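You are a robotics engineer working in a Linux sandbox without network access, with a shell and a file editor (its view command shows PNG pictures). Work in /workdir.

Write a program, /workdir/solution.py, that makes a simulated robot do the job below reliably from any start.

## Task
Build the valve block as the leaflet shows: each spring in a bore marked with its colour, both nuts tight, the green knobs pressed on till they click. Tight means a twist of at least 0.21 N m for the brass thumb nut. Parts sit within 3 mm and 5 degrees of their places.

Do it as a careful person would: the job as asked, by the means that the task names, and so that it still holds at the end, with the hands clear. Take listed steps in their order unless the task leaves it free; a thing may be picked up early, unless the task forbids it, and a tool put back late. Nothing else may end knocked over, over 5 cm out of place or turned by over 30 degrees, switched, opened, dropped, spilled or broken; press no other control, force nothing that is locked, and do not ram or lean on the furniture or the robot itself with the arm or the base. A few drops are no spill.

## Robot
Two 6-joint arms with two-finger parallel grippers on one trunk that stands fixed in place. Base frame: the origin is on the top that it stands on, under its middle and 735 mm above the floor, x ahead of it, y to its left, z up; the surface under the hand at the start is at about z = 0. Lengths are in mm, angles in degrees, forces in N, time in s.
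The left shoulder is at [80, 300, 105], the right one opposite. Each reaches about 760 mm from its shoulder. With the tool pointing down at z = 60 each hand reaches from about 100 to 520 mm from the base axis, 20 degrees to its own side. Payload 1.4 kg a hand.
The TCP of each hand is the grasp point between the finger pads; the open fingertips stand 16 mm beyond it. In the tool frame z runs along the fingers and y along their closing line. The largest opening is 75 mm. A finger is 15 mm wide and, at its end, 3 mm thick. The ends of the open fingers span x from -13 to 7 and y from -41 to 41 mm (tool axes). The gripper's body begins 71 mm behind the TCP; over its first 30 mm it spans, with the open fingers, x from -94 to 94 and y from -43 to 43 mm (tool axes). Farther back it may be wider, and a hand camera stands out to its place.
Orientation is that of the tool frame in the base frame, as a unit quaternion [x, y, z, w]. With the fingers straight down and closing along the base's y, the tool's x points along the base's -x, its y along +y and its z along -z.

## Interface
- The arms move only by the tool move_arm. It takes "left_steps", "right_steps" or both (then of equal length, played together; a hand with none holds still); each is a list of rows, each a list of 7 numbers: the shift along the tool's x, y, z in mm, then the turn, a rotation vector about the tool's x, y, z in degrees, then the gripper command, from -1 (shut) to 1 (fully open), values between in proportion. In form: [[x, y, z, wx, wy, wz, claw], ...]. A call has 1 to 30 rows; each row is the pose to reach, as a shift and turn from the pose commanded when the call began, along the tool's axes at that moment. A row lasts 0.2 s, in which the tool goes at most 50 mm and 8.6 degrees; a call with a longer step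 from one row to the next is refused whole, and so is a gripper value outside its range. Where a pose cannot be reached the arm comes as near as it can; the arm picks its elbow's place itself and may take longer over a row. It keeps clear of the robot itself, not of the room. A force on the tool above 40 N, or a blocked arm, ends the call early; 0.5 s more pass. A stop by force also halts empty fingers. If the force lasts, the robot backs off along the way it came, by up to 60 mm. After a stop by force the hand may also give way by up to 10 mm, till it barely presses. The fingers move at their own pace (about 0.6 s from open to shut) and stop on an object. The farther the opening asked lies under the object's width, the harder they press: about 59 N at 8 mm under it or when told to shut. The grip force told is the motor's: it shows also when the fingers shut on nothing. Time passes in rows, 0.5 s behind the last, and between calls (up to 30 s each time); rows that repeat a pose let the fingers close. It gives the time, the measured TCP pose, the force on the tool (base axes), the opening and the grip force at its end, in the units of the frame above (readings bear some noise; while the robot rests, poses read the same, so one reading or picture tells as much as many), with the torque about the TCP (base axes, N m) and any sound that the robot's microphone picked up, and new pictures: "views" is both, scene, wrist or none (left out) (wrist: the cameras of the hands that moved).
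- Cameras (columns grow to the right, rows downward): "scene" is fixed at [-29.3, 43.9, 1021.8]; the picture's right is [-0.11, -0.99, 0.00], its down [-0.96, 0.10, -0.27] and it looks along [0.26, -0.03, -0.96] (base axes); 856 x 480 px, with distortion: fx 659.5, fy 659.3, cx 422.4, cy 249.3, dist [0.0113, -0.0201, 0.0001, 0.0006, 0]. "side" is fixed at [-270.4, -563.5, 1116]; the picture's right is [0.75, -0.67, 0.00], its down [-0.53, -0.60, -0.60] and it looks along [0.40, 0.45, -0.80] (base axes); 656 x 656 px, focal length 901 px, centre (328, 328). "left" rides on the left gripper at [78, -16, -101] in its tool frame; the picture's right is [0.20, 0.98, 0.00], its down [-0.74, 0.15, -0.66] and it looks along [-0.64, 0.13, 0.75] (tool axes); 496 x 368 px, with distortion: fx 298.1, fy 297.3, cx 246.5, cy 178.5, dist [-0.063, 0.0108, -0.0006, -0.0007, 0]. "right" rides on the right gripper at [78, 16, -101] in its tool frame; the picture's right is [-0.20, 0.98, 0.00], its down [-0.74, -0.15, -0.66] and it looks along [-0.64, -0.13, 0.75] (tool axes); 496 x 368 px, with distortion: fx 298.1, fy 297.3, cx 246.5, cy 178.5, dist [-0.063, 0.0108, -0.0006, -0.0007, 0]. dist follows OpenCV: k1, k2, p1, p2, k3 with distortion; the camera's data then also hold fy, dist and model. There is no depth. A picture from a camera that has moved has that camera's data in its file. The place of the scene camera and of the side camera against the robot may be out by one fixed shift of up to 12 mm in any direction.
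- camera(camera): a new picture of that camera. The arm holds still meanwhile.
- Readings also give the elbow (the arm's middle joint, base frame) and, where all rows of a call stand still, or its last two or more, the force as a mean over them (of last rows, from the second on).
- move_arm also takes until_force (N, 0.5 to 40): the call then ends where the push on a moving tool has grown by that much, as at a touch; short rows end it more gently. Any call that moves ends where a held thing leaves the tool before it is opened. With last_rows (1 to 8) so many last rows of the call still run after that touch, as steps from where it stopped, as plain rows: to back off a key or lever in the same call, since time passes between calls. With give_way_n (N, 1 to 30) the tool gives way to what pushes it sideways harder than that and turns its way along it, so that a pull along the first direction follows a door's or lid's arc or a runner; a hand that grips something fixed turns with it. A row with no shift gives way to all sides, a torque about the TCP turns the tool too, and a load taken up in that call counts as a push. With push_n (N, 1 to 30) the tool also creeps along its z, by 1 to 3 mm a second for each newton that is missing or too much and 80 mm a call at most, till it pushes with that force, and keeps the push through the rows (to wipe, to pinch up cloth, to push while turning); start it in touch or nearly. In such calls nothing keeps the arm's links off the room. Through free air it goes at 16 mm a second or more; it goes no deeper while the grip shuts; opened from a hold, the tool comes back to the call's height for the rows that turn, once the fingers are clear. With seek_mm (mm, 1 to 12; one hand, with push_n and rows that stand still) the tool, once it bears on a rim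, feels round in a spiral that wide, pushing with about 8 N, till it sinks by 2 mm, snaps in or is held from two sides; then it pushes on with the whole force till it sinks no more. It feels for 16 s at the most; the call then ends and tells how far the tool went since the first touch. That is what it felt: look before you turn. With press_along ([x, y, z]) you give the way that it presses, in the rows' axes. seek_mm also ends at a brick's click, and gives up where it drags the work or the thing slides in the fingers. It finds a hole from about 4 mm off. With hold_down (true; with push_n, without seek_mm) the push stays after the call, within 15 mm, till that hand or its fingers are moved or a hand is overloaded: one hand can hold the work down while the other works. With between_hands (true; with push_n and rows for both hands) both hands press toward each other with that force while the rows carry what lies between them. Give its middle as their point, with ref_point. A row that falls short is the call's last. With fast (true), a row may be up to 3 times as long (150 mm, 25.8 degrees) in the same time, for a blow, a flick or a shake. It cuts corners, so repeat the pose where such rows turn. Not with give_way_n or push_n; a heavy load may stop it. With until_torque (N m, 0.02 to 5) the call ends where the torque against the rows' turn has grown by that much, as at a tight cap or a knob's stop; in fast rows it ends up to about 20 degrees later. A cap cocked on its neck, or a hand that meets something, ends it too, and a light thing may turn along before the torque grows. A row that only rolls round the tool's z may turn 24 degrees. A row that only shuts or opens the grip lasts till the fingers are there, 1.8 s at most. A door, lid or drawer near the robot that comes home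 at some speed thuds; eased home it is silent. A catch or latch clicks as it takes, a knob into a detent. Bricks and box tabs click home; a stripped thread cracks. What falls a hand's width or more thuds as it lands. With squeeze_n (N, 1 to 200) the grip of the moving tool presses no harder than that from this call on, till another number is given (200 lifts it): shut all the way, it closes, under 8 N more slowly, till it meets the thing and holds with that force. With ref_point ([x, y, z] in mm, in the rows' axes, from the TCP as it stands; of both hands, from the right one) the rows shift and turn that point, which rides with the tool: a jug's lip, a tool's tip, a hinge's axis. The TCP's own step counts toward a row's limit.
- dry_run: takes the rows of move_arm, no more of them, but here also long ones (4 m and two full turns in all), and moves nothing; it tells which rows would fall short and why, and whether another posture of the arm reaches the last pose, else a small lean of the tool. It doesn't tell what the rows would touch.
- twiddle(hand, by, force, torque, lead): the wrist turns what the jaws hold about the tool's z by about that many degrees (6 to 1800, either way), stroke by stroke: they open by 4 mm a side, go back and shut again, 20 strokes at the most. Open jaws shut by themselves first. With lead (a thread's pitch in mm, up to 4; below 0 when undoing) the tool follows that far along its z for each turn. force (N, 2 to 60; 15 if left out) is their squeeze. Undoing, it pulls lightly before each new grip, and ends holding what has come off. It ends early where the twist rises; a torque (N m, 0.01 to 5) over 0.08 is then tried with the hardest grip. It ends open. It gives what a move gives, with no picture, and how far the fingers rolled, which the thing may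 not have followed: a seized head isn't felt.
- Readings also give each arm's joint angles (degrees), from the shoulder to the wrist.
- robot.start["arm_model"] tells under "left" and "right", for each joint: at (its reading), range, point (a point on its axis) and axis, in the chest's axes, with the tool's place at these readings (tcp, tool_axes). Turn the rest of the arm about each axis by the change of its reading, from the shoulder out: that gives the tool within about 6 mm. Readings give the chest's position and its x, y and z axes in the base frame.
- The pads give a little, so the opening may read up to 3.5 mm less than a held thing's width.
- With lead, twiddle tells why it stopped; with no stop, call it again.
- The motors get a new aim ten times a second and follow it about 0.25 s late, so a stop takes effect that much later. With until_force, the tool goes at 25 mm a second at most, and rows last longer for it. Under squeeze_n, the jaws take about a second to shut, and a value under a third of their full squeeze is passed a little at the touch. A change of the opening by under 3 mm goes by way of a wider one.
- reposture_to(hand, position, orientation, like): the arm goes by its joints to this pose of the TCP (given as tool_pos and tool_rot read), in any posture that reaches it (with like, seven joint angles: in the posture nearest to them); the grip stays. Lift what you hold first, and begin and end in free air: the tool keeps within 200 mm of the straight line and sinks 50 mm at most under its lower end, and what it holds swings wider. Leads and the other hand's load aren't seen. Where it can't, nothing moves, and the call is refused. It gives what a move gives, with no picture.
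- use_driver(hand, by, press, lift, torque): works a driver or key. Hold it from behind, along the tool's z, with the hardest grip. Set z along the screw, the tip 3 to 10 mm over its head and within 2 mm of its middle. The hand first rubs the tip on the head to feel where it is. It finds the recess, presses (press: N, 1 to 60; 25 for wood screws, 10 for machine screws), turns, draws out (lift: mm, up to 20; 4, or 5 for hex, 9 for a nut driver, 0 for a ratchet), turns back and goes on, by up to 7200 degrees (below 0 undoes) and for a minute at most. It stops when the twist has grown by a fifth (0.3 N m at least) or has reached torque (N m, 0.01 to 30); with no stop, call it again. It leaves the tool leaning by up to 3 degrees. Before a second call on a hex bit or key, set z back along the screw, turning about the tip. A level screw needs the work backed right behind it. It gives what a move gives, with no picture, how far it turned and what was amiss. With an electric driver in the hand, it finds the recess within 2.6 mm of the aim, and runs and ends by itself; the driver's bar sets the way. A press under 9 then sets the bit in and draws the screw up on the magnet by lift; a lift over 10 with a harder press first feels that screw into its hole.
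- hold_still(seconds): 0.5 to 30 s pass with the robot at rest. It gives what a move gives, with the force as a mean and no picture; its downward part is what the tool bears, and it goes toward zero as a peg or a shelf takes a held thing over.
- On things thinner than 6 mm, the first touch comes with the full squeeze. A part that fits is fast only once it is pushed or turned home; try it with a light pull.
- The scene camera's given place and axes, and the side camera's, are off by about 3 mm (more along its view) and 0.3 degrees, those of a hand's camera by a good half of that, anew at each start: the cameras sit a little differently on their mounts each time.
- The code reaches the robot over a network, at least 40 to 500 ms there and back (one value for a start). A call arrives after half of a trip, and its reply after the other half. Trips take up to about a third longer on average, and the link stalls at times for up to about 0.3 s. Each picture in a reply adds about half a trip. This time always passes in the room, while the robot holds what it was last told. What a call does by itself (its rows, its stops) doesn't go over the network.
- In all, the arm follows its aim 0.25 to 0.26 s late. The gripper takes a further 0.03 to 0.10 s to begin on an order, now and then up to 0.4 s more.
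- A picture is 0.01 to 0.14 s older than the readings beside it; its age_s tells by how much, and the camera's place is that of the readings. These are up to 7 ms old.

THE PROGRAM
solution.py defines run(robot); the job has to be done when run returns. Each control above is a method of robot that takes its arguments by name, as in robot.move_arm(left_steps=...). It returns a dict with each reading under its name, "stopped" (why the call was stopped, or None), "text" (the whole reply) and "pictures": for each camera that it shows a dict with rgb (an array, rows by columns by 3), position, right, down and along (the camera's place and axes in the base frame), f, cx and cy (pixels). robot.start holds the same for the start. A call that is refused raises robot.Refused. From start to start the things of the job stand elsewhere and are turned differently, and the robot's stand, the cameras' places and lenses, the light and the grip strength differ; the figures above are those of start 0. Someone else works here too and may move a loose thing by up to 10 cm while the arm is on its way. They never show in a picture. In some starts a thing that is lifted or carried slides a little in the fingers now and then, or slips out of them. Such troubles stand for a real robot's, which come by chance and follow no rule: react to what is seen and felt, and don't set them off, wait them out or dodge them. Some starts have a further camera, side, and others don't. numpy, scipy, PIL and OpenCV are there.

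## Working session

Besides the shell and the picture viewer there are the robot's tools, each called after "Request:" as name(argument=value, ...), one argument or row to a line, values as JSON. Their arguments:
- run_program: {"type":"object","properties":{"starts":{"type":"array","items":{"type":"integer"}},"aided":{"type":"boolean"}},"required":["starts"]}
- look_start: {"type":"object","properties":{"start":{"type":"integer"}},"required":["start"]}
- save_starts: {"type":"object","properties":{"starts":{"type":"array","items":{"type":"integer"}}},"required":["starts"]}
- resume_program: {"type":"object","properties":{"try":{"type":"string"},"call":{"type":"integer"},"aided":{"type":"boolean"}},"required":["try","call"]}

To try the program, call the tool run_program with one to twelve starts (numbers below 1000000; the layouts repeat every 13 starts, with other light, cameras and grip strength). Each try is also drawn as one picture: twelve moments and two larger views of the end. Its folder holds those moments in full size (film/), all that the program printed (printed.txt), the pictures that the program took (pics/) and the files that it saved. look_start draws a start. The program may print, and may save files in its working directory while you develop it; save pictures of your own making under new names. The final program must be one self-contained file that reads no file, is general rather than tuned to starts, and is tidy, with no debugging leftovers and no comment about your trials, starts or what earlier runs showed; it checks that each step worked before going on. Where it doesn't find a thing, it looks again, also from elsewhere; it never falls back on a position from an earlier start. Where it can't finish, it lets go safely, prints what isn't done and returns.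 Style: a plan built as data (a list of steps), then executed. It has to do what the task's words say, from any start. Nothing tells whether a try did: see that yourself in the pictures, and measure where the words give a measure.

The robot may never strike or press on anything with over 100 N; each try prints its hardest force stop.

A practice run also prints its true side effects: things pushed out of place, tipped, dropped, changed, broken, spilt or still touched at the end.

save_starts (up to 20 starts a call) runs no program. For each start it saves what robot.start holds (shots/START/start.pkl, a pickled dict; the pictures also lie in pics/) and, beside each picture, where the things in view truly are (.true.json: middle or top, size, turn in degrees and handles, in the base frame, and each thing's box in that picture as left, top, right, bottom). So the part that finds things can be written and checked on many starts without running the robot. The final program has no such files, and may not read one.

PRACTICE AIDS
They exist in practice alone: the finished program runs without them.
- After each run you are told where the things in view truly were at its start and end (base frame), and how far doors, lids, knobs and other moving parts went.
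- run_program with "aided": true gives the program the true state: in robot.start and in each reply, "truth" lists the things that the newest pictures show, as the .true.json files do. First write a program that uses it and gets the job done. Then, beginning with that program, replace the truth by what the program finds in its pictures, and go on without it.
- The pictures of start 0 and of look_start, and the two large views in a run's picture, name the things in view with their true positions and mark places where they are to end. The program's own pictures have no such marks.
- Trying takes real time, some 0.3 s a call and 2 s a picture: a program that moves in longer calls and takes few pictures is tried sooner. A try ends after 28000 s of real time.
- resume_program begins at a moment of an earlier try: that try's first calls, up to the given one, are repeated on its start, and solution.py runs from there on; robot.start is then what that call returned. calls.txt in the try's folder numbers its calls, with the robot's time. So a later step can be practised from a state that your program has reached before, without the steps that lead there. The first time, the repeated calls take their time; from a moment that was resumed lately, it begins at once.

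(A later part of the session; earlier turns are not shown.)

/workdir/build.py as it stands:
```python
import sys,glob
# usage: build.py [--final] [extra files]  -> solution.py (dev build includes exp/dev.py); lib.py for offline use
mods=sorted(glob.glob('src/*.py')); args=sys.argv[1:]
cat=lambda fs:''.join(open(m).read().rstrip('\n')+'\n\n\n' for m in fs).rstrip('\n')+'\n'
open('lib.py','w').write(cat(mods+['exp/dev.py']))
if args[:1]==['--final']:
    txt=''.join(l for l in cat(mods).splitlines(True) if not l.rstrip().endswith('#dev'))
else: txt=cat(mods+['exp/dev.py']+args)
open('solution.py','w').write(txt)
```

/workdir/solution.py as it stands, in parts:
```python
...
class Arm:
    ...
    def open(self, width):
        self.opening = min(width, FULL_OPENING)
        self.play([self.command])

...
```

```bash
cd /workdir && cat src/m_job.py src/l_handle.py
```

```text
# ---------------------------------------------------------------- the job

Step = collections.namedtuple("Step", "action kind x")
ATTEMPTS = 8


def make_plan(colours):
    """The leaflet's order; x is the place along the body."""
    return ([Step("put in", "liner", x) for x in BORES]
            + [Step("put in", colour + " spring", x) for x, colour in zip(BORES, colours)]
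            + [Step("put in", "spool", x) for x in BORES]
            + [Step("lay on", "gasket", 0.0), Step("lay on", "cover", 0.0)]
            + [Step("screw on", "nut", x) for x in STUDS]
            + [Step("press on", "knob", x) for x in BORES])


class Job:
    """Carries the plan out, and tries a step again, after a new look at the bench, where it didn't work."""

    def __init__(self, robot):
        self.robot = robot
        self.bench = Bench({hand: Arm(robot, hand) for hand in HANDS})
        self.scout = Scout(self.bench)
        self.handler = Handler(self.scout)
        self.planner = self.handler.planner
        self.actions = {"put in": self.assemble, "lay on": self.assemble, "press on": self.assemble, "screw on": self.screw_on}
        self.to_do = []

    def execute(self, plan):
        self.to_do = list(plan)
        while self.to_do:
            self.attempt(self.to_do[0])
            self.to_do.pop(0)
            save_state(self)  #dev

    def attempt(self, step):
        look_again = False
        for attempt in range(ATTEMPTS):
            try:
                if attempt:
                    self.free_hands(step.x)
                if look_again:
                    self.scout.survey_again(7.0 * (attempt % 3))
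                    report(self)  #dev
                    self.check_seat(KINDS[step.kind], step.x)
                print(step, "call", self.robot.n, "t", self.bench.arms["left"].reply["time"], self.bench.arms["right"].reply["time"])  #dev
                return self.actions[step.action](KINDS[step.kind], step.x)
            except (Trouble, self.robot.Refused) as trouble:
                print("%s the %s: %s" % (step.action, step.kind, trouble))
                look_again = not isinstance(trouble, Hitch)
                note("TROUBLE call %d %s %s: %s" % (self.robot.n, step.kind, step.x, trouble))  #dev
        raise Trouble("could not %s the %s" % (step.action, step.kind))

    def check_seat(self, kind, x):
        """Takes a missing part for fitted if it shows in its seat."""
        if self.scout.misses(kind) and not self.bench.fitted(kind.name, x):
            part = Part(kind, None)
            part.fit(self.bench.body, x, kind.home)
            self.bench.parts += [part] * self.handler.is_seated(part)

    def assemble(self, kind, x):
        view = None
        if not self.bench.fitted(kind.name, x):
            view = self.handler.fit_in(self.fetch(kind, x), x)
        self.confirm(self.bench.fitted(kind.name, x)[0], view)

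    def screw_on(self, kind, x):
        self.assemble(kind, x)
        nut = self.bench.fitted(kind.name, x)[0]
        if self.measure(nut, self.handler.tighten(nut)) > 2.5:
            raise Trouble("the nut binds before it is down")

    def fetch(self, kind, x):
        """Picks up the handiest part of a kind; gives the arm that holds it."""
        self.scout.forget_doubtful()
        needed = sum(step.kind == kind.name for step in self.to_do)
        parts = sorted(self.bench.loose(kind.name), key=lambda part: -part.score)[:needed]
        if not parts:
            raise Trouble("no %s is to be seen" % kind.name)
        if not kind.steps:
            self.uncover(parts[0])
        part = max(parts, key=lambda part: (part.moved, (self.planner.direct(part, x).merit + 0.05) * part.score ** 2))
        for least_merit in (0.05, 0.02, 0.0, 0.0, 0.0, 0.0):
            if part.moved:
                self.scout.examine(part)
            pick = self.planner.direct(part, x)
            if pick.merit > least_merit:
                self.handler.pick_up(part, pick)
                pick.arm.heard = ""
                return pick.arm
            self.move_aside(part, x)
        raise Trouble("no hand can bring the %s to its place" % kind.name)

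    def uncover(self, plate):
        """Looks closely at a plate, and takes the other plate off it if that lies on top."""
        self.scout.examine(plate)
        for other in self.bench.loose("cover"):
            if other is not plate and distances(other.skin(), plate.solids()).min() < 15:
                self.scout.examine(other)
                if other.lies_on(plate):
                    self.move_aside(other, 0.0)
                    self.scout.examine(other)
                    self.scout.examine(plate)

    def move_aside(self, part, x):
        """Brings a part nearer to being handy: into the open, or upright, or from its head onto its side."""
        relay = self.planner.relay(part, x)
        if relay is None:
            return self.handler.drag(part)
        pick, place = relay
        note("relay %s %s %s -> %s %s call %d" % (part.kind.name, part.middle, part.pose[:3, 2], place[:3, 3], place[:3, 2], self.robot.n))  #dev
        self.handler.pick_up(part, pick)
        self.handler.set_down(pick.arm, place)

    def measure(self, part, view):
        """How far a fitted part stands proud of its seat, by that picture or else by new ones."""
        if part.kind.name.endswith("spring"):
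            view = view or self.scout.close_looks(self.bench.body.pose[:3, 3])[0]
            return 38.0 if self.handler.spring_shows(part, view, LINER_TOP + 2, 4.5) > 0.4 else 0.0
        height = view and self.handler.height_of(part, [view])
        if height is None or height > 2.5:
            height = self.handler.height_of(part, self.scout.close_looks(apply(part.pose, (0, 0, part.kind.height))))
        if height is None:
            part.seat = None
            raise Trouble("the %s is not in its place" % part.kind.name)
        return height

    def confirm(self, part, view):
        height = self.measure(part, view)
        if height > 2.5 and part.kind.name != "nut":
            note("press %s %.1f" % (part.kind.name, height))  #dev
            if self.measure(part, self.handler.press(part, height)) > 2.5:
                raise Trouble("the %s does not go all the way down" % part.kind.name)

    def free_hands(self, x=None):
        """Sets down what a hand still holds."""
        for arm in self.bench.arms.values():
            if arm.held:
                places = (self.planner.free_place(arm, arm.held, arm.grip, *wish) for wish in ((x,), (None,), (None, 0.0)))
                place = next((place for place in places if place is not None), None)
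                if place is None:
                    raise Trouble("there is no place to set the %s down" % arm.held.kind.name)
                self.handler.set_down(arm, place)
            elif arm.opening < arm.width - 3:
                arm.open(arm.width + 8)

    def stand_clear(self):
        for act in [self.free_hands] + [functools.partial(self.scout.park, arm) for arm in self.bench.arms.values()]:
            try:
                act()
            except (Trouble, self.robot.Refused) as trouble:
                print("While standing clear:", trouble)


def run(robot):
    robot = Logged(robot)  #dev
    job = Job(robot)
    try:
        job.scout.survey()
        report(job)  #dev
        job.to_do = make_plan(job.bench.body.colours); save_state(job)  #dev
        job.execute(make_plan(job.bench.body.colours))
        print("The valve block is built.")
    except (Trouble, robot.Refused) as trouble:
        left = ", ".join("%s the %s" % (step.action, step.kind) for step in job.to_do) or "the whole job"
        print("Stopped: %s. Not done: %s." % (trouble, left))
    job.stand_clear()
    summary(job)  #dev
# ---------------------------------------------------------------- picking, fitting and checking

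PECKS = [(0, 0, 0), (0, 0, 0), (1.2, 0, 0), (-1.2, 0, 0), (0, 1.0, 0.006), (0, -1.0, -0.006), (0, 0, 0.01), (0, 0, -0.01),
         (2.3, 0, 0), (-2.3, 0, 0), (1.2, 1.2, -0.006), (-1.2, -1.2, 0.006), (1.2, -1.2, 0), (-1.2, 1.2, 0), (3.4, 0, 0), (-3.4, 0, 0)]
SLIDES = [(0, 0, 0), (0, 4, 0), (0, 8, 0), (4, 2, 0), (-4, 2, 0), (0, 2, 0.12), (0, 2, -0.12)]
CLICK_PUSHES = (2.0, 4.0, 6.0, 9.0, 13.0, 18.0)
TIGHT, NUT_DOWN = 0.42, 14.0
DRAG_PUSH = 1.5


class Handler:
    """Does the handwork, each move checked by the hand's camera and by how far the soft arm got."""

    def __init__(self, scout):
        self.scout, self.bench, self.planner = scout, scout.bench, Planner(scout.bench)

    # ------------------------------------------------------------ seeing

    def sight(self, part, view):
        """The pose of a part that is close to where it was, or None."""
        kind, at, outline = part.kind, part.pose[:2, 3], part.kind.outline if part.upright else part.kind.all_round
        if kind.steps and part.upright:
            hits = search([view], Grid(at - 40, at + 40, 1.0), part.pose[2, 3] + kind.height, kind.look, kind.radius)
            starts = [part.pose] + [frame(part.pose[:3, :3], (x, y, part.pose[2, 3])) for _, x, y in hits if norm((x, y) - at) < 12]
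            spread = (5, 5, 0.6, 0.005, 0.005, 0.001)
        elif kind.steps:
            starts, spread = [part.pose], (3, 3, 0.4, 0.002, 0.002, 0.03)
        else:
            starts = [part.pose @ shift(x, y) for x in (0, -5, 5) for y in (0, -5, 5)]
            spread = (6, 6, 1, 0.01, 0.01, 0.05)
        fit = max((fit_outline(view, outline, start, spread, (7, 4, 2.5, 2)) for start in starts), key=lambda f: f.count)
        print("  sight", kind.name, round(fit.share, 2), fit.count, gap(part.pose, fit.pose)[:3], np.degrees(gap(part.pose, fit.pose)[3:]))  #dev
        return fit.pose if fit.share > 0.45 and fit.count >= 18 else None

    def find_again(self, part):
        """Finds a part that doesn't show where it was meant to be gripped; gives its pose, turned as before."""
        before = Part(part.kind, part.pose)
        self.scout.examine(part)
        if part.upright != before.upright or abs(part.pose[:3, 2] @ before.pose[:3, 2]) < 0.99:
            raise Hitch("the %s lies otherwise than it seemed" % part.kind.name)
        return shift(*part.middle - before.middle) @ before.pose if part.kind.steps else part.pose

    def check_grip(self, arm, view, loose=1.0):
        """Corrects where the held part lies in the fingers, also if it has slid or swung in them."""
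        kind, tool = arm.held.kind, arm.pose
        view = view.masked(gripper_mask(view, arm.mount, arm.width, 0, 0.0 if kind.steps else -45.0))
        outline, R = kind.whole if arm.held.upright else kind.all_round, np.kron(np.eye(2), tool[:3, :3])

        def fit(grip, spread):
            return fit_outline(view, outline, tool @ grip, R * np.square(spread) @ R.T, (6, 4, 2.5, 2))

        best = fit(arm.grip, np.multiply((1.0, 0.25, 0.6, 0.003, 0.008, 0.002), loose))
        slid = max((fit(shift(x, 0, z) @ frame(rot_y(swing)) @ arm.grip, (3, 0.3 * loose, 3, 0.003 * loose, 0.06, 0.002 * loose))
                    for x, z, swing in SLIDES), key=lambda f: f.count)
        d, e = gap(arm.grip, inv(tool) @ best.pose), gap(arm.grip, inv(tool) @ slid.pose)  #dev
        print("  grip", round(best.share, 2), best.count, d[:3], np.degrees(d[3:]), "w", arm.width, "| slid", round(slid.share, 2), slid.count, e[:3], round(np.degrees(e[4]), 1))  #dev
        if slid.count > 1.25 * best.count + 4:
            best = slid
        if best.share > 0.4:
            arm.grip = inv(tool) @ best.pose

    def body_in(self, views, skip=None):
        """The body's pose as these pictures have it."""
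        body = self.bench.body
        fit = fit_outline(views, lambda eye: self.bench.assembly(eye, skip), body.pose, (1.2, 1.2, 0.8, 0.004, 0.004, 0.005), (5, 3.5, 2.5, 2))
        d = gap(body.pose, fit.pose)  #dev
        print("  body", round(fit.share, 2), fit.count, d[:3], np.degrees(d[3:]))  #dev
        return fit.pose if fit.count > 30 and fit.share > 0.45 else body.pose

    def height_of(self, part, views, share=0.4):
        """How far above its seat a part shows, or None if it doesn't show there."""
        kind, seat = part.kind, self.body_in(views, part) @ part.seat
        fit = max((fit_outline(views, kind.crown, seat @ shift(z=z), (0.4, 0.4, 3, 0.004, 0.004, 0.003), (4, 2.5, 2))
                   for z in np.arange(0, kind.mouth - kind.home + 1, 3)), key=lambda f: f.count - 0.1 * abs(f.pose[2, 3] - seat[2, 3]))
        print("  height", kind.name, round(fit.share, 2), fit.count, (inv(seat) @ fit.pose)[:3, 3])  #dev
        return (inv(seat) @ fit.pose)[2, 3] if fit.share > share and fit.count >= 12 else None

    def spring_shows(self, spring, view, height, radius):
        """The share of a disc over its seat, at that height above the body's top, that has a spring's colour."""
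        disc = self.body_in(view) @ shift(spring.seat[0, 3], 0, height)
        uv = view.project(apply(disc, np.vstack([ring(12) * radius * share for share in (1 / 3, 2 / 3, 1)])))
        print("  spring shows", height, np.sort(sample(view.channel(spring.kind.tint[0]), uv))[::4])  #dev
        return float((sample(view.channel(spring.kind.tint[0]), uv) > 0.15).mean())

    def is_seated(self, part):
        """Whether a part that is missing has fallen into its seat."""
        top = apply(part.pose, (0, 0, part.kind.height))
        if part.kind.name.endswith("spring"):
            return self.spring_shows(part, self.scout.close_looks(top + 26 * UP, 1, (-28, -22))[0], -24.0, 6.0) > 0.15
        return self.height_of(part, self.scout.close_looks(top, 3), 0.58) is not None

    def foot(self, arm, seat):
        """Where the held part's foot is from a seat."""
        return (inv(seat) @ arm.pose @ arm.grip)[:3, 3]

    # ------------------------------------------------------------ picking and setting down

    def pick_up(self, part, pick):
        arm, grip, kind = pick.arm, pick.grip, part.kind
        rise = shift(z=rise_over(part))

        def hover():
            arm.opening = pick.gape
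            return self.scout.go(arm, arm.solve(rise @ part.pose @ inv(grip)), look=True)

        print("  pick", kind.name, arm.hand, "merit %.2f score %.2f" % (pick.merit, part.score), part.pose[:3, 3], "tilt %.0f yaw %.0f gape %.0f" % (np.degrees(tilt_of(grip)), np.degrees(yaw_of(pick.pose)), pick.gape), "call", arm.robot.n)  #dev
        part.pose = pick.pose
        pose = self.sight(part, hover())
        if pose is None:
            part.pose = pose = self.find_again(part)
            hover()
        part.pose = pose
        if norm((pose - pick.pose)[:2, 3]) > 4 and not self.planner.stances(arm, part, grip, [pose], (1.5, rise[2, 3]), pick.gape)[0]:
            raise Hitch("there is no room to grip the %s" % kind.name)
        tool = pose @ inv(grip)
        arm.reach(rise @ tool, tool)
        print("  reached", gap(arm.pose, tool)[:3])  #dev
        thin = kind.height - apply(inv(grip), TIP_CORNERS)[:, 2].min() < 3
        arm.settle(shift(z=-1.0 * thin) @ tool, 1.2 if thin else 2.2)
        part.moved = True
        if arm.held_up(tool):
            self.bench.chart_under(arm)
            arm.rise(20)
            raise Hitch("something is in the hand's way")
        arm.centre(tool, PINCH, within=1.0)
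        arm.grasp(kind.squeeze)
        print("  width", arm.width, arm.reply[arm.hand + "_grasp_force"], gap(arm.pose, tool)[:3])  #dev
        if abs(arm.width - width_in(kind, grip) + 1) > 3.5:
            arm.open(pick.gape)
            raise Trouble("the fingers missed the %s" % kind.name)
        actual, part.score = inv(arm.pose) @ pose, 1.0
        arm.held, arm.grip = part, frame(rot_y(gap(grip, actual)[4]) @ grip[:3, :3], (actual[0, 3], grip[1, 3], actual[2, 3]))
        self.check_grip(arm, arm.rise(25, look=True), 1.0 if kind.steps else 1 + 20 * abs(roll_of(grip)))

    def let_go(self, arm, wider=8.0):
        arm.held.pose = arm.pose @ arm.grip
        arm.held = arm.grip = None
        arm.opening = min(arm.width + wider, FULL_OPENING)
        arm.follow([arm.q], rest=True)

    def set_down(self, arm, place):
        part = arm.held
        self.check_grip(arm, self.scout.go(arm, arm.solve(shift(z=20) @ place @ inv(arm.grip)), look=True))
        arm.reach(shift(z=6) @ place @ inv(arm.grip))
        arm.follow(arm.line(shift(z=-2) @ place @ inv(arm.grip), 2.5))
        self.let_go(arm, 12.0)
        part.pose = part.resting()
        arm.rise(rise_over(part))

    def drag(self, part):
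        """Slides a part that no grip can get at into the open, under a light push of one fingertip."""
        self.scout.examine(part)
        arm, tool, way = self.planner.drag(part)
        note("drag %s %s by %s %s tool z %s call %d" % (part.kind.name, part.pose[:3, 3], way, arm.hand, tool[:3, 2], arm.robot.n))  #dev
        arm.opening = DRAG_GAPE
        pose = self.sight(part, self.scout.go(arm, arm.solve(shift(*way / 4 + 16 * UP) @ tool), look=True))
        pose = part.pose if pose is None else pose
        tool = shift(*(pose - part.pose)[:2, 3]) @ tool
        arm.reach(shift(z=3) @ tool, step=4.0)
        arm.settle(shift(z=3) @ tool, 1.5)
        arm.centre(shift(z=3) @ tool, apply(inv(tool), (*pose[:2, 3], part.skin()[:, 2].max())))
        print("  over", gap(tool, arm.pose)[:3])  #dev
        arm.follow(arm.line(shift(z=-4) @ tool, 1.5))
        print("  touch", gap(tool, arm.pose)[:3], arm.reply[arm.hand + "_ft_force"])  #dev
        arm.follow(arm.line(shift(*way - 3 * UP) @ tool, 2.5), push=DRAG_PUSH)
        print("  dragged", gap(tool, arm.pose)[:3], arm.reply[arm.hand + "_ft_force"])  #dev
        part.pose, part.moved = shift(*gap(tool, arm.pose)[:2]) @ pose, True
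        arm.rise(25)
        self.scout.examine(part, 60.0)

    # ------------------------------------------------------------ fitting

    def fit_in(self, arm, x):
        """Brings the held part over its seat, feels it in, lets go, and gives the picture from above."""
        part, kind = arm.held, arm.held.kind
        merit, seat = self.planner.best_seat(arm, part, arm.grip, x)
        if not merit:
            raise Trouble("the %s cannot be fitted as it is held" % kind.name)
        aside = shift(y=0.0 if kind.steps else self.side_step(arm, seat))
        over = self.bench.body.pose @ seat @ aside @ shift(z=kind.mouth + 14) @ inv(arm.grip)
        view = self.scout.go(arm, arm.solve(over), look=True)
        self.check_grip(arm, view)
        seen = self.body_in(view) @ seat
        if not kind.steps:
            arm.reach(seen @ shift(z=kind.mouth + 12) @ inv(arm.grip), step=12.0)
        for k, (dx, dy, turn) in enumerate(PECKS):
            peck = frame(rot_z(0.0 if kind.steps else turn), (dx, dy, kind.mouth - 0.5))
            view = arm.reach(self.above(arm, seen @ peck)[0], step=5.0, look=k % 4 < 2)
            if view:
                self.check_grip(arm, view, 0.6)
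                seen = self.body_in(view) @ seat if kind.steps else seen
            if self.peck(arm, seen, peck):
                self.let_go(arm)
                part.fit(self.bench.body, x, kind.home)
                return arm.rise(30, look=True)
            height = self.foot(arm, seen)[2]
            if k == 0 and kind.steps and abs(height - kind.mouth) < 4:
                ray = arm.grip[:3, 3] - arm.mount[:3, 3]
                arm.grip = shift(*ray * 0.7 * (kind.mouth - 0.4 - height) / (arm.pose[2, :3] @ ray)) @ arm.grip
            arm.rise(max(kind.mouth + 3 - height, 2))
        raise Trouble("the %s would not go in" % kind.name)

    def peck(self, arm, seat, aim):
        """Lowers the held part at aim; tells whether it went all the way to where it is let go."""
        kind = arm.held.kind
        start, dip = self.above(arm, seat @ aim)
        arm.centre(start, arm.grip[:3, 3], 0.0 if kind.steps else 100.0)
        path = [arm.q + share * dip for share in (0.5, 1.0, 1.3)]
        print("  over miss", gap(arm.pose @ arm.grip, start @ arm.grip)[:3], round(np.degrees(gap(arm.pose, start)[5]), 2))  #dev
        for depth in np.maximum(kind.depths, -np.inf if kind.steps else kind.home + overhang(arm.grip) + 1):
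            aim = frame(aim[:3, :3], (*aim[:2, 3], depth))
            way = arm.line(seat @ aim @ inv(arm.grip), 2.5 if path else 4.0, arm.pose_at(path[-1]) if path else None)
            arm.follow(way and path + way)
            foot = self.foot(arm, seat)
            print("  peck", aim[:3, 3], foot, arm.reply[arm.hand + "_ft_force"])  #dev
            if foot[2] > depth + 4:
                return False
            path, aim[:2, 3] = [], foot[:2]
        return kind.name != "knob" or self.click(arm, seat @ aim)

    def click(self, arm, seat):
        """Presses the held knob down, harder and harder, till it is heard to snap on."""
        for push in CLICK_PUSHES:
            if "snap" in arm.heard or "click" in arm.heard:
                break
            arm.follow([arm.solve(seat @ shift(z=self.foot(arm, seat)[2] - 0.5) @ inv(arm.grip), 0.0)] * 3, push=push)
            print("  push", push, self.foot(arm, seat), arm.reply[arm.hand + "_ft_force"], arm.heard)  #dev
        arm.follow([arm.q] * 2, push=2.0)
        return "snap" in arm.heard or "click" in arm.heard

    def above(self, arm, pose):
        """A pose of the tool from which the shoulder alone lowers the held part to pose, and that turn."""
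        q = arm.solve(pose @ inv(arm.grip), 0.0)
        if q is None:
            raise Trouble("the %s arm cannot reach its goal" % arm.hand)
        dip = np.eye(6)[1] * -3.5 / jacobian(arm.hand, q)[2, 1]
        return arm.pose_at(q - dip), dip

    def side_step(self, arm, seat):
        """How far to one side a plate is held so that the camera sees the body past it."""
        pose = self.bench.body.pose @ seat
        obstacles, balls = self.bench.obstacles(arm, alone=True), arm.balls()
        for step in np.array([55, -55, 45, -45, 70, -70]) * np.sign(apply(inv(arm.grip), arm.mount[:3, 3])[1]):
            q = arm.solve(pose @ shift(0, step, arm.held.kind.mouth + 14) @ inv(arm.grip))
            if q is not None and self.bench.room(arm, q, balls, obstacles) > 8:
                return float(step)
        return 0.0

    def press(self, part, height):
        """Pushes a part that stands so far proud of its seat down with the fingertips; gives the picture from above."""
        kind = part.kind
        width = kind.width - 8 if kind.width > 15 else 0.0
        poses, choices = turns_of(kind, part.pose), []
        for pitch, arm in itertools.product(PITCHES[:3], self.bench.usable_arms()):
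            grip = grip_of(kind.height, pitch)
            merits = self.planner.stances(arm, part, grip, poses, (height + 3, height + 30), width)
            choices.append((merits.max() * (1 - 3 * abs(pitch)), arm, poses[merits.argmax()] @ inv(grip)))
        merit, arm, tool = max(choices, key=lambda choice: choice[0])
        if not merit:
            raise Trouble("no hand can press the %s down" % kind.name)
        arm.opening = width
        self.scout.go(arm, arm.solve(shift(z=height + 20) @ tool))
        arm.follow(arm.line(shift(z=max(height - 4, 0)) @ tool, 3.0))
        arm.follow(arm.line(shift(z=max(height - 12, 0)) @ tool, 3.0), push=3.0)
        return arm.rise(40, look=True)

    # ------------------------------------------------------------ screwing

    def tighten(self, nut):
        """Runs a nut down its stud, stroke by stroke, till it bears the twist asked for; gives the picture from above."""
        arm, grip, yaws = self.planner.swing(nut)
        axis = self.bench.body.pose @ shift(nut.seat[0, 3], 0, NUT_HOLD)

        def held(yaw, rise=0.0):
            return axis @ frame(rot_z(yaw), (0, 0, rise)) @ inv(grip)

        def turn(headings, **options):
            path = [arm.solve(held(yaw), 0.0) for yaw in headings]
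            arm.follow(None if any(q is None for q in path) else path, **options)

        def bears():
            for k in range(1, 14):
                turn([yaws[0] - 0.026 * k])
                strain, reckoned = arm.twist()
                print("   twist", k, round(strain, 2), reckoned, arm.heard) if strain > 0.2 else None  #dev
                if min(strain, reckoned) > TIGHT or strain > 1.5 * TIGHT:
                    return True
                if k > 1 and strain < 0.2:
                    return False
            return False

        print("  swing", arm.hand, round(np.degrees(tilt_of(grip))), np.degrees(yaws[[0, -1]]), "call", arm.robot.n)  #dev
        arm.opening = NUT_GAPE
        view = self.scout.go(arm, arm.solve(held(yaws[0], 22)), look=True)
        axis = self.body_in(view) @ shift(nut.seat[0, 3], 0, NUT_HOLD)
        arm.reach(held(yaws[0], 22), held(yaws[0]))
        for stroke in range(6 + int(10 * 2 * math.pi / (yaws[0] - yaws[-1]))):
            arm.grasp(200.0)
            gripped = abs(arm.width - nut.kind.width + 1) < 3.5
            tight = gripped and bears()
            turned = 1
            while gripped and not tight and turned < len(yaws) and (turned == 1 or arm.twist()[0] < 0.22):
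                turn(yaws[turned:turned + 8], push=2.0, squeeze_n=25.0)
                turned += 8
            arm.follow([arm.q], rest=True)
            arm.open(NUT_GAPE)
            if not gripped:
                raise Trouble("the fingers missed the nut")
            if tight:
                print("  tight after turns %.1f" % (stroke * (yaws[0] - yaws[-1]) / 6.283))  #dev
                nut.fit(self.bench.body, nut.seat[0, 3], NUT_DOWN)
                return arm.rise(30, look=True)
            turn(yaws[:turned][::-1], rest=True)
        raise Trouble("the nut does not get tight")
```

```bash
cd /workdir && cat src/k_plan.py src/i_bench.py
```

```text
# ---------------------------------------------------------------- choosing how to hold a part

PINCH = np.array([-0.5, 0.0, 12.0])
TIP_CORNERS = np.array([(6.0, 0.0, 16.0), (-7.0, 0.0, 16.0)])
PITCHES = np.radians([0, 8, -8, 16, 25, -16, -25, 35, -33, 45])
SLANTS = np.radians(np.arange(-36, 51, 6))
YAWS = np.radians(np.arange(-180, 180, 10))
NUT_GAPE, NUT_HOLD = 37.0, 16.0
DRAG_GAPE = 24.0

Pick = collections.namedtuple("Pick", "merit arm grip pose gape")
NO_PICK = Pick(0.0, None, None, None, None)


def grip_of(tips, pitch, along=0.0, roll=0.0):
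    """An upright part's pose in the tool frame, with the fingertips so far above its foot and the camera looking
    along its x."""
    R = rot_y(-pitch) @ DOWN
    height = tips + ((PINCH - TIP_CORNERS) @ R[2]).max() - 12 * abs(math.sin(roll))
    R = rot_x(roll) @ R
    return inv(frame(R, (along, 0, height) - R @ PINCH))


def roll_of(grip):
    return math.asin(grip[1, 2])


def overhang(grip):
    """How far the fingertips reach below the foot of an upright part so held."""
    return max(-apply(inv(grip), TIP_CORNERS)[:, 2].min(), 0.0)


def grips_for(part, rolls=(0.0,)):
    """Ways to hold a part, each with how well it is liked; the best liked first."""
    kind = part.kind
    tips = max(kind.tips, 0.7 - part.pose[2, 3])
    spots = {"cover": [(along, up) for along in (0, 15, -15) for up in (0, 3)],
             "gasket": [(along, 0) for along in (0, 15, -15, 35, -35, 55, -55)]}.get(kind.name, [(0, 0)])
    grips = [((1 - 0.6 * abs(pitch)) * (1 - abs(along) / 120 - up / 10) * (1 - abs(roll)), grip_of(tips + up, pitch, along, roll))
             for pitch in PITCHES for along, up in spots for roll in rolls]
    return sorted(grips, key=lambda grip: -grip[0])


def grips_by_rim(part):
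    """Ways to hold a knob with the fingertips' corners alone, which need the least room behind it; metal is too slippery."""
    return [(1 - along / 30, grip_of(part.kind.tips + 2, pitch, along)) for pitch in np.radians([-16, -25, -33, -40]) for along in (4, 7, 9)]


def grips_overturned(part, lower=0.0, up=0.0):
    """Ways to hold a round part that isn't upright, across it or by its ends, each liked as it lets the part be set
    down; the fingers are so much nearer to its foot, and so much higher, than they would like to be."""
    kind, axis, grips = part.kind, part.pose[:3, 2], []
    yaws = YAWS[::2] if tilt_of(part.pose) < 0.15 else math.atan2(axis[1], axis[0]) + np.arange(4) * math.pi / 2
    for yaw, pitch in itertools.product(yaws, SLANTS):
        R, along = tool_down((0, 0, 0), yaw, pitch)[:3, :3], min(kind.tips + 5, kind.height - 6) - lower
        if abs(R[:, 1] @ axis) > 0.98:
            along = kind.height / 2
        elif abs(R[:, 1] @ axis) > 0.15:
            continue
        elif kind.two_way and R[:, 2] @ axis > 0:
            along = kind.height - along
        pinch = apply(part.pose, (0, 0, along))
        pinch[2] = max(pinch[2] - 10, part.skin()[:, 2].min() + 2) + up + ((PINCH - TIP_CORNERS) @ R[2]).max()
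        grip = inv(frame(R, pinch - R @ PINCH)) @ part.pose
        grips += [(liking * (1 - 0.15 * abs(pitch)), grip) for liking, _ in attitudes(part, grip)[:1]]
    return grips


def attitudes(part, grip):
    """Poses about the origin in which a part so held can be let go on the bench, standing or else lying, each with how
    well it is liked; the best liked first."""
    kind, skin, balls = part.kind, part.balls()[:, :3], hand_balls("left", FULL_OPENING)
    turns, steady = [] if kind.steps else [(1.0, rot_x(-roll_of(grip)))], math.atan2(2 * kind.radius, kind.height)
    for pitch in np.radians(np.arange(-60, 61, 2)) if kind.steps else ():
        R = rot_y(-pitch) @ DOWN @ grip[:3, :3]
        up = np.clip(abs(R[2, 2]) if kind.two_way else R[2, 2], -1, 1)
        for liking, lean, topple in ((1.0, math.acos(up), steady), (0.25, abs(math.asin(up)), math.pi / 2 - steady)):
            if lean < min(0.45 * topple, 0.3):
                turns.append((liking * (1 - lean / topple) * (1 - 0.3 * abs(pitch)), R))
    found = []
    for liking, R in sorted(turns, key=lambda turn: -turn[0]):
        pose = frame(R, (*(-R[:2, 2] * kind.height / 2), -(skin @ R[2]).min() + (0.0 if kind.steps else overhang(grip))))
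        if (not kind.steps or clears_bench(pose @ inv(grip), balls)) and all(norm(gap(pose, other)[3:]) > 0.1 for _, other in found):
            found.append((liking, pose))
    return found[:3]


def turns_of(kind, pose):
    """The poses that look the same."""
    return [pose @ frame(rot_z(a)) for a in (YAWS if kind.steps else (0.0, math.pi))]


def width_in(kind, grip):
    """How wide a part is between the fingers."""
    return kind.height if abs(grip[1, 2]) > 0.7 else kind.width


def rise_over(part):
    """How far above its grip the hand waits and looks."""
    kind = part.kind
    return max(kind.height - kind.tips + 14.0 if part.upright else 2 * kind.radius + 12.0, 24.0)


class Planner:
    """Weighs arms, grips and turns against the joints' limits and the room on the bench."""

    def __init__(self, bench):
        self.bench = bench

    def stances(self, arm, part, grip, poses, rises, width):
        """How good it is to hold a part at each of these poses, coming straight down: 0 where it can't be done."""
        obstacles = near_solids(self.bench.obstacles(arm, [part], alone=True), poses[0][:3, 3], 500)
        balls, merits = hand_balls(arm.hand, width), np.zeros(len(poses))
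        for k, pose in enumerate(poses):
            postures = [arm.solve(shift(z=rise) @ pose @ inv(grip), 0.04) for rise in rises]
            if all(q is not None for q in postures):
                room = min(self.bench.room(arm, q, balls, obstacles) for q in postures)
                ease = min(joint_margin(q - arm.offset) for q in postures)
                plain = 1 - 0.04 * abs(postures[0][5]) - 0.06 * abs(postures[0][4])
                merits[k] = (room > 1.5) * min(room / 9, 1.0) * min(0.5 + ease / 0.3, 1.0) * plain
        return merits

    def best_pick(self, arm, part, grip):
        poses, rise, best = turns_of(part.kind, part.pose) if part.upright else [part.pose], rise_over(part), NO_PICK
        for spare, liking in ((18.0, 1.0), (9.0, 0.5)):
            if best.merit < 0.5 * liking:
                gape = min(width_in(part.kind, grip) + spare, FULL_OPENING)
                merits = liking * self.stances(arm, part, grip, poses, (0, rise / 2, rise), gape)
                if merits.max() > best.merit:
                    best = Pick(merits.max(), arm, grip, poses[merits.argmax()], gape)
        return best

    def best_seat(self, arm, part, grip, x):
        """The merit of fitting a part so held at x, and its best turn there, in the body's frame."""
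        kind, seats = part.kind, turns_of(part.kind, shift(x))
        merits = self.stances(arm, part, grip, [self.bench.body.pose @ seat for seat in seats],
                              np.linspace(kind.release + 6, kind.mouth + 14, 3), kind.width + 8)
        if kind.steps:
            merits *= 0.5 + 0.5 * np.abs(np.sin(YAWS))
        return merits.max(), seats[merits.argmax()]

    def direct(self, part, x):
        """The best way to pick a part up for fitting it at x without changing the grip."""
        best = NO_PICK
        for (liking, grip), arm in itertools.product(grips_for(part) if part.upright else (), self.bench.usable_arms()):
            if liking > best.merit:
                pick = self.best_pick(arm, part, grip)
                if pick.merit * liking > best.merit:
                    merit = pick.merit * liking * self.best_seat(arm, part, grip, x)[0]
                    best = pick._replace(merit=merit) if merit > best.merit else best
        return best

    def picks(self, part, grips):
        """The ways to pick a part up with these grips, the best first."""
        picks = [(liking, self.best_pick(arm, part, grip)) for liking, grip in grips for arm in self.bench.usable_arms()]
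        return sorted((pick._replace(merit=liking * pick.merit) for liking, pick in picks if pick.merit), key=lambda pick: -pick.merit)

    def handy(self, part, pose, x):
        """Whether a part let go at that pose can be fitted at x, or if it lies, be stood upright."""
        part = Part(part.kind, Part(part.kind, pose).resting())
        if part.upright:
            return self.direct(part, x).merit > 0.25
        return any(pick.merit > 0.35 for pick in self.picks(part, [grip for grip in grips_overturned(part) if grip[0] > 0.35]))

    def free_place(self, arm, part, grip, x=None, least_merit=0.4):
        """Where a part so held can be set down on bare wood; with x, so that it is handy for fitting there."""
        for (_, attitude), place in itertools.product(attitudes(part, grip), self.bench.free_places(part)):
            poses = [pose @ attitude for pose in turns_of(part.kind, place)]
            merits = self.stances(arm, part, grip, poses, (4, 20, 35), min(width_in(part.kind, grip) + 12, FULL_OPENING))
            if merits.max() > least_merit and (x is None or self.handy(part, poses[merits.argmax()], x)):
                return poses[merits.argmax()]
        return None

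    def relay(self, part, x):
        """How to pick a part up, and where to set it down, so that it is handy for fitting at x."""
        if part.upright:
            roll = 0.0 if part.kind.steps else math.asin(part.pose[2, 1])
            choices = [grips_for(part, (0.0,) if abs(roll) < 0.08 else (0.0, roll / 2, -roll / 2, roll, -roll))]
            choices += [grips_by_rim(part)] if part.kind.name == "knob" else []
        else:
            choices = (grips_overturned(part, lower * part.kind.height, up) for lower, up in ((0, 0), (0.17, 0), (0, 2.5), (0.17, 2.5)))
        for grips in choices:
            for pick in self.picks(part, grips)[:4]:
                place = self.free_place(pick.arm, part, pick.grip, x)
                if place is not None:
                    return pick, place
        return None

    def slides(self, part):
        """The shifts that take a part from a cramped place without its meeting anything, the farthest into the open first."""
        skin, obstacles = part.skin(), self.bench.obstacles(self.bench.usable_arms()[0], [part], alone=True)
        skin[:, 2] = np.maximum(skin[:, 2], 3.0)

        def room(way):
            return float(np.minimum(distances(skin + way, obstacles), self.bench.from_strangers(skin + way)).min())

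        ways = [36 * way for way in ring(24) if all(room(step * way) > min(room(0.0), 5) - 1 for step in range(5, 45, 5))]
        return sorted(ways, key=lambda way: -min(room(way) + 10, from_feet(part.middle + way) - 85))[:6]

    def drag(self, part):
        """An arm, its tool's pose with a fingertip's corner on a part's middle, or in its hole, and the way to draw that into the open."""
        top, touches = part.middle * (1, 1, 0) + part.skin()[:, 2].max() * UP, []
        for arm in self.bench.usable_arms():
            obstacles, balls = near_solids(self.bench.obstacles(arm, [part], alone=True), top, 500), hand_balls(arm.hand, DRAG_GAPE)
            room = functools.partial(self.bench.room, arm, balls=balls, obstacles=obstacles)
            for pitch, roll, yaw in itertools.product(np.radians([-22, -32, 22, 32, 45]), np.radians([6, -6, 15, -15, 25, -25]), YAWS):
                R = tool_down(top, yaw, pitch)[:3, :3] @ rot_x(roll)
                edge = np.average(TIP_CORNERS, 0, np.exp(-TIP_CORNERS @ R[2])) + (0, math.copysign(DRAG_GAPE / 2, R[2, 1]), 0)
                tool = frame(R, top - R @ edge)
                q = arm.solve(shift(z=-2) @ tool, 0.06)
                if q is not None and room(q) > 0:
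                    touches.append((min(room(q), 10) - 6 * abs(roll), arm, tool, room))
        for way, (_, arm, tool, room) in itertools.product(self.slides(part), sorted(touches, key=lambda touch: -touch[0])[:12]):
            postures = [arm.solve(shift(*by) @ tool, 0.04) for by in (way / 2, way, way / 4 + 16 * UP)]
            if all(q is not None and room(q) > 0 for q in postures):
                return arm, tool, way
        raise Trouble("no hand can get at the %s" % part.kind.name)

    def swing(self, nut):
        """The arm and grip that turn a nut farthest in one stroke, and the headings of that stroke, clockwise."""
        best, axis = (0.0, None, None, None), self.bench.body.pose @ shift(nut.seat[0, 3], 0, NUT_HOLD)
        for pitch, arm in itertools.product(PITCHES[:5], self.bench.usable_arms()):
            grip = grip_of(nut.kind.tips, pitch)
            free = self.stances(arm, nut, grip, turns_of(nut.kind, axis), (-1, 22), NUT_GAPE) > 0
            runs, count = ndimage.label(np.tile(free, 2))
            for run in (np.flatnonzero(runs == k + 1) for k in range(count)):
                if len(run) > 4 and len(run) * (1 - 1.5 * abs(pitch)) > best[0]:
                    ends = YAWS[0] + (YAWS[1] - YAWS[0]) * run[[-1, 0]] + (-0.04, 0.04)
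                    best = (len(run) * (1 - 1.5 * abs(pitch)), arm, grip, np.linspace(*ends, int(1.4 * len(run))))
        if not best[0]:
            raise Trouble("no hand can turn the nut")
        return best[1:]
# ---------------------------------------------------------------- the bench, and ways across it

BENCH = ((-130.0, -900.0), (720.0, 900.0))
STRANGER_HEIGHT = 55.0
ARM_PLATES = [solid(shift(*arm_base(hand)[:2], 2), 37, 102, 2) for hand in HANDS]


def disc(radius, cell):
    return cv2.getStructuringElement(cv2.MORPH_ELLIPSE, (2 * int(round(radius / cell)) + 1,) * 2)


def from_feet(point):
    return min(norm((point - arm_base(hand))[:2]) for hand in HANDS)


def distance_field(height, cell, levels=66):
    """For each cell and level above a height map, the distance from it."""
    layers = []
    for level in range(levels):
        layers.append(cv2.distanceTransform(((level + 0.5) * cell > height).astype(np.uint8), cv2.DIST_L2, 0).clip(0, 1e3) ** 2)
    field = [functools.reduce(np.minimum, (layers[low] + (level - low) ** 2 for low in range(level + 1))) for level in range(levels)]
    return (np.sqrt(np.dstack(field)) - 0.5) * np.float32(cell)


class Bench:
    """What is known to stand on the bench: the body, the parts, and a height map of everything else."""

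    def __init__(self, arms):
        self.arms, self.body, self.parts = arms, None, []
        arms["left"].other, arms["right"].other = arms["right"], arms["left"]
        self.grid = Grid(*BENCH, 5.0)
        self.bare = self.steel = self.cork = self.height = self.field = None

    def usable_arms(self):
        return [arm for arm in self.arms.values() if arm.calibrated]

    def loose(self, name=None):
        return [part for part in self.parts if part.seat is None and name in (None, part.kind.name)]

    def fitted(self, name=None, x=None):
        return [part for part in self.parts if part.seat is not None and name in (None, part.kind.name) and x in (None, part.seat[0, 3])]

    def assembly(self, eye, skip=None):
        """The outline of the body and of what shows of the parts in it."""
        outline = body_outline(self.body.colours, bool(self.fitted("gasket")))
        for part in self.fitted():
            name, x = part.kind.name, part.seat[0, 3]
            hidden = self.fitted("knob", x) if name == "spool" else self.fitted("cover") if name == "gasket" else False
            if part is not skip and not hidden and name in ("spool", "gasket", "cover", "knob"):
                outline.join(part.kind.crown(apply(inv(part.seat), eye)), part.seat)
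        return outline

    def map_surfaces(self, views):
        """Marks the bench's bare wood, and the cork of the racks and rests on it."""
        wood = (mosaic(views, self.grid, 0.0, "wood")[0] > 0.7).astype(np.uint8)
        _, labels, stats, _ = cv2.connectedComponentsWithStats(cv2.erode(wood, np.ones((3, 3))), connectivity=4)
        self.bare = (cv2.dilate((labels == 1 + stats[1:, 4].argmax()).astype(np.uint8), np.ones((7, 7))) & wood) > 0
        self.steel = self.steel_tops(views)
        cork, count = mosaic(views, self.grid, 16.0, "cork")
        cork = cv2.morphologyEx((cork > 0.5 * count + 0.01).astype(np.uint8), cv2.MORPH_CLOSE, disc(10, self.grid.cell))
        self.cork = (cork > 0) & ~self.bare & (cv2.dilate(self.bare.astype(np.uint8), disc(55, self.grid.cell)) > 0)

    def steel_tops(self, views):
        """Low things of steel, whose sides mirror the wood."""
        (wood, count), (steel, _) = (mosaic(views, self.grid, 20.0, channel) for channel in ("wood", "steel"))
        _, labels, stats, _ = cv2.connectedComponentsWithStats((wood <= 0.15 * count).astype(np.uint8), connectivity=4)
        return (labels > 0) & (stats[labels, 4] * self.grid.cell ** 2 < 200 ** 2) & (steel > 0.4 * count + 0.5)

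    def share_round(self, surface, x, y, radius):
        """The share of a circle that lies on that surface."""
        return float(surface[self.grid.index((x, y, 0) + radius * ring(32))].mean())

    def chart(self):
        """Whatever is neither bare wood nor a known thing gets a height: racks are low, small strangers taller,
        and the large ones, leaflets among them, rise from their edge as steeply as a leaflet leans."""
        grid, cork = self.grid, self.cork.copy()
        known = self.from_footprints() < 13
        strange = (~self.bare | self.steel) & ~known & (cv2.dilate(cork.astype(np.uint8), disc(10, grid.cell)) == 0)
        strange = ndimage.binary_opening(strange, np.ones((2, 2))).astype(np.uint8)
        _, labels, stats, _ = cv2.connectedComponentsWithStats(strange)
        depth = (cv2.distanceTransform(strange, cv2.DIST_L2, 5) - 0.5) * grid.cell
        slope = np.minimum(1.9 * depth + 3, np.where(grid.x[:, None] > 380, 290, 110))
        height = np.where(stats[labels, 4] * grid.cell ** 2 > 200 ** 2, slope, STRANGER_HEIGHT) * strange
        for plate in self.loose("gasket") + self.loose("cover"):
            along, across, _ = np.abs(apply(inv(plate.pose), grid.points(plate.pose[2, 3]))).transpose(2, 0, 1)
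            cork &= (along > HALF_LENGTH + 5) | (across > HALF_WIDTH + 5)
            cork &= (along > 58) | (across > 52) | (plate.kind.name == "cover")
        rack = cv2.morphologyEx(cork.astype(np.uint8), cv2.MORPH_OPEN, disc(25, grid.cell))
        cork = cork * np.where(cv2.dilate(rack, disc(15, grid.cell)), RACK_HEIGHT, REST_HEIGHT)
        self.height = np.maximum(height, cork)
        self.field = distance_field(self.height, grid.cell)

    def chart_under(self, arm):
        """Something unseen bears the hand: takes all that is low under it, away from the fingertips, for a stranger."""
        balls = arm.balls()
        for point, radius in zip(apply(arm.pose, balls[:, :3]), balls[:, 3]):
            if norm((point - arm.pose[:3, 3])[:2]) > 40 and point[2] - radius < STRANGER_HEIGHT + 10:
                self.height[self.grid.index(point)] = max(self.height[self.grid.index(point)], point[2] - radius + 5)
        self.field = distance_field(self.height, self.grid.cell)

    def from_footprints(self):
        """For each cell, how far it is from under the nearest known thing."""
        cells, nearest = self.grid.points(0.0).reshape(-1, 3), np.inf
        for s in MAST[:1] + ARM_PLATES + [s for thing in [self.body] + self.parts for s in thing.solids()]:
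            level = solid(frame(rot_z(math.atan2(s[3], s[0])), s[9:12]), s[12], s[13], 50, s[15])
            nearest = np.minimum(nearest, distances(cells + s[11] * UP, [level, s]))
        return nearest.reshape(self.grid.shape)

    def free_places(self, part):
        """Level poses on bare wood with room all round a part, nearest to the body first."""
        free, skin = self.bare & (self.height == 0) & (self.from_footprints() > 0), part.balls()[:, :3]
        room = cv2.distanceTransform(free.astype(np.uint8), cv2.DIST_L2, 5) * self.grid.cell
        spots = [spot for spot in self.grid.points(0.0)[::4, ::4][room[::4, ::4] > 40] if from_feet(spot) > 130]
        spots.sort(key=lambda spot: norm(spot - self.body.pose[:3, 3]))
        places = [frame(rot_z(yaw), spot) for spot in spots for yaw in ((0.0,) if part.kind.steps else np.arange(6) * math.pi / 6)]
        return [place for place in places if room[self.grid.index(apply(place, skin))].min() > 20]

    def obstacles(self, arm, skip=(), alone=False):
        """Everything solid; with alone, of the other arm only its foot."""
        things = [t for t in [self.body] + self.parts if t is not None and t not in skip and t is not arm.held]
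        return np.array(MAST + ARM_PLATES + arm_solids(arm.other.hand, arm.other.q)[:1 if alone else None]
                        + [s for t in things for s in t.solids()])

    def from_strangers(self, points):
        if self.field is None:
            return points[:, 2] - 80.0
        cells = np.c_[points[:, :2] - self.grid.low, points[:, 2] - self.grid.cell / 2] / self.grid.cell
        above = np.maximum(points[:, 2] - self.field.shape[2] * self.grid.cell, 0)
        return ndimage.map_coordinates(self.field, cells.T, order=1, mode="nearest") + above

    def room(self, arm, q, balls, obstacles):
        """How far the arm at q, with these balls for its hand and load, stays from everything but the bare bench."""
        F, links = arm.pose_at(q), link_balls(arm.hand, q)
        P = np.vstack([apply(F, balls[:, :3]), apply(arm.stand, links[:, :3])])
        radius = np.r_[balls[:, 3], links[:, 3]]
        if not clears_bench(F, balls) or (P[:, 2] - radius).min() < 0.4:
            return -1.0
        return float(min((np.minimum(distances(P, obstacles), self.from_strangers(P)) - radius).min(), self.own_room(arm, q, balls)))

    def own_room(self, arm, q, balls):
        """How far the hand stays from the robot, which goes by its readings, and from where it was stopped before."""
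        read = q - arm.offset
        solids = own_solids(arm.hand, read) + foot_solids(arm.other.hand, arm.other.read)
        room = (distances(apply(forward(arm.hand, read), balls[:, :3]), solids) - balls[:, 3]).min()
        return min([room - 2] + [60 * norm(read - barred) - 4 for barred in arm.barred])

    def way(self, arm, goal, margin=18.0):
        """Joint angles along a free way to the posture goal, or None. It starts and ends straight up and down."""
        balls, obstacles = arm.balls(), self.obstacles(arm)

        def room(q):
            return min(self.room(arm, q, balls, obstacles), (apply(arm.pose_at(q), balls[:, :3])[:, 2] - balls[:, 3]).min() - 25)

        def climb(q):
            rungs, F = [q], arm.pose_at(q)
            while room(rungs[-1]) < margin and len(rungs) < 7:
                higher = arm.lifted(F, 15.0 * len(rungs))
                if higher is None or room(higher) < room(rungs[-1]) - 3:
                    break
                rungs.append(higher)
            return rungs

        def free(a, b):
            return all(room(q) >= min(margin, *[end - 2 + 0.15 * norm(gap(arm.pose_at(q), F) * (1, 1, 1, 80, 80, 80)) for end, F in ends])
                       for q in arm.sweep(b, a, 0.5))

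        def raised(q, by):
            tucked = np.r_[q[0], np.radians([-30, 20, 84]), q[4:]]
            q = q + by * np.radians([0, -10, -6, 0, 0, 0]) if by < 3 else tucked
            return np.clip(q, JOINT_LOW + arm.offset + 0.04, JOINT_HIGH + arm.offset - 0.04)

        up, down = climb(arm.q), climb(goal)
        a, b = up[-1], down[-1]
        ends = [(room(q), arm.pose_at(q)) for q in (a, b)]
        routes = [[]] + [vias for by in (0.3, 0.6, 1, 2) for vias in ([raised((a + b) / 2, by)], [raised(a, by), raised(b, by)])]
        routes.append([raised(a, 1), raised(a, 3), raised(b, 3), raised(b, 1)])
        chance = np.random.default_rng(0)
        for k in range(200):
            pair = [raised(q + chance.normal(0, (0.25, 0.2, 0.2, 0.2, 0.3, 0.7)), chance.uniform(0, 3.5)) for q in (a, b)]
            routes.append([pair[:1], pair[1:], pair][k % 3])
        for vias in routes:
            stops = [a] + vias + [b]
            if all(room(q) > margin for q in vias) and all(map(free, stops, stops[1:])):
                return up[1:] + [q for p, r in zip(stops, stops[1:]) for q in arm.sweep(r, p)] + down[::-1]
        return None

    def viewpoints(self, arm, target, reach, pitches, margin=25.0, ahead=80.0):
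        """Free postures from which the hand's camera sees target from that far, a little ahead of the fingers; each
        with how far its line of sight stays from other things."""
        balls, obstacles, found = arm.balls(), self.obstacles(arm, alone=True), []
        others, eye = [s for s in obstacles if distances(target[None], [s])[0] > 3], arm.mount[:3, 3]
        for pitch, yaw in itertools.product(np.radians(pitches), np.radians(np.arange(0, 360, 15))):
            F = tool_down((0, 0, 0), yaw, pitch)
            F[:3, 3] = target - apply(F, eye + reach * unit(ahead * UP - eye))
            q = arm.solve(F, 0.05)
            if q is not None and self.room(arm, q, balls, obstacles) > margin:
                sight = target + np.outer(np.arange(33, reach, 12), unit(apply(F, eye) - target))
                if distances(sight[1:], obstacles).min() > 3:
                    found.append((q, float(distances(sight, others).min())))
        return found
```

```bash
cd /workdir && python3 build.py && python3 -c "import ast;ast.parse(open('solution.py').read())"
```

```text
(no output)
```

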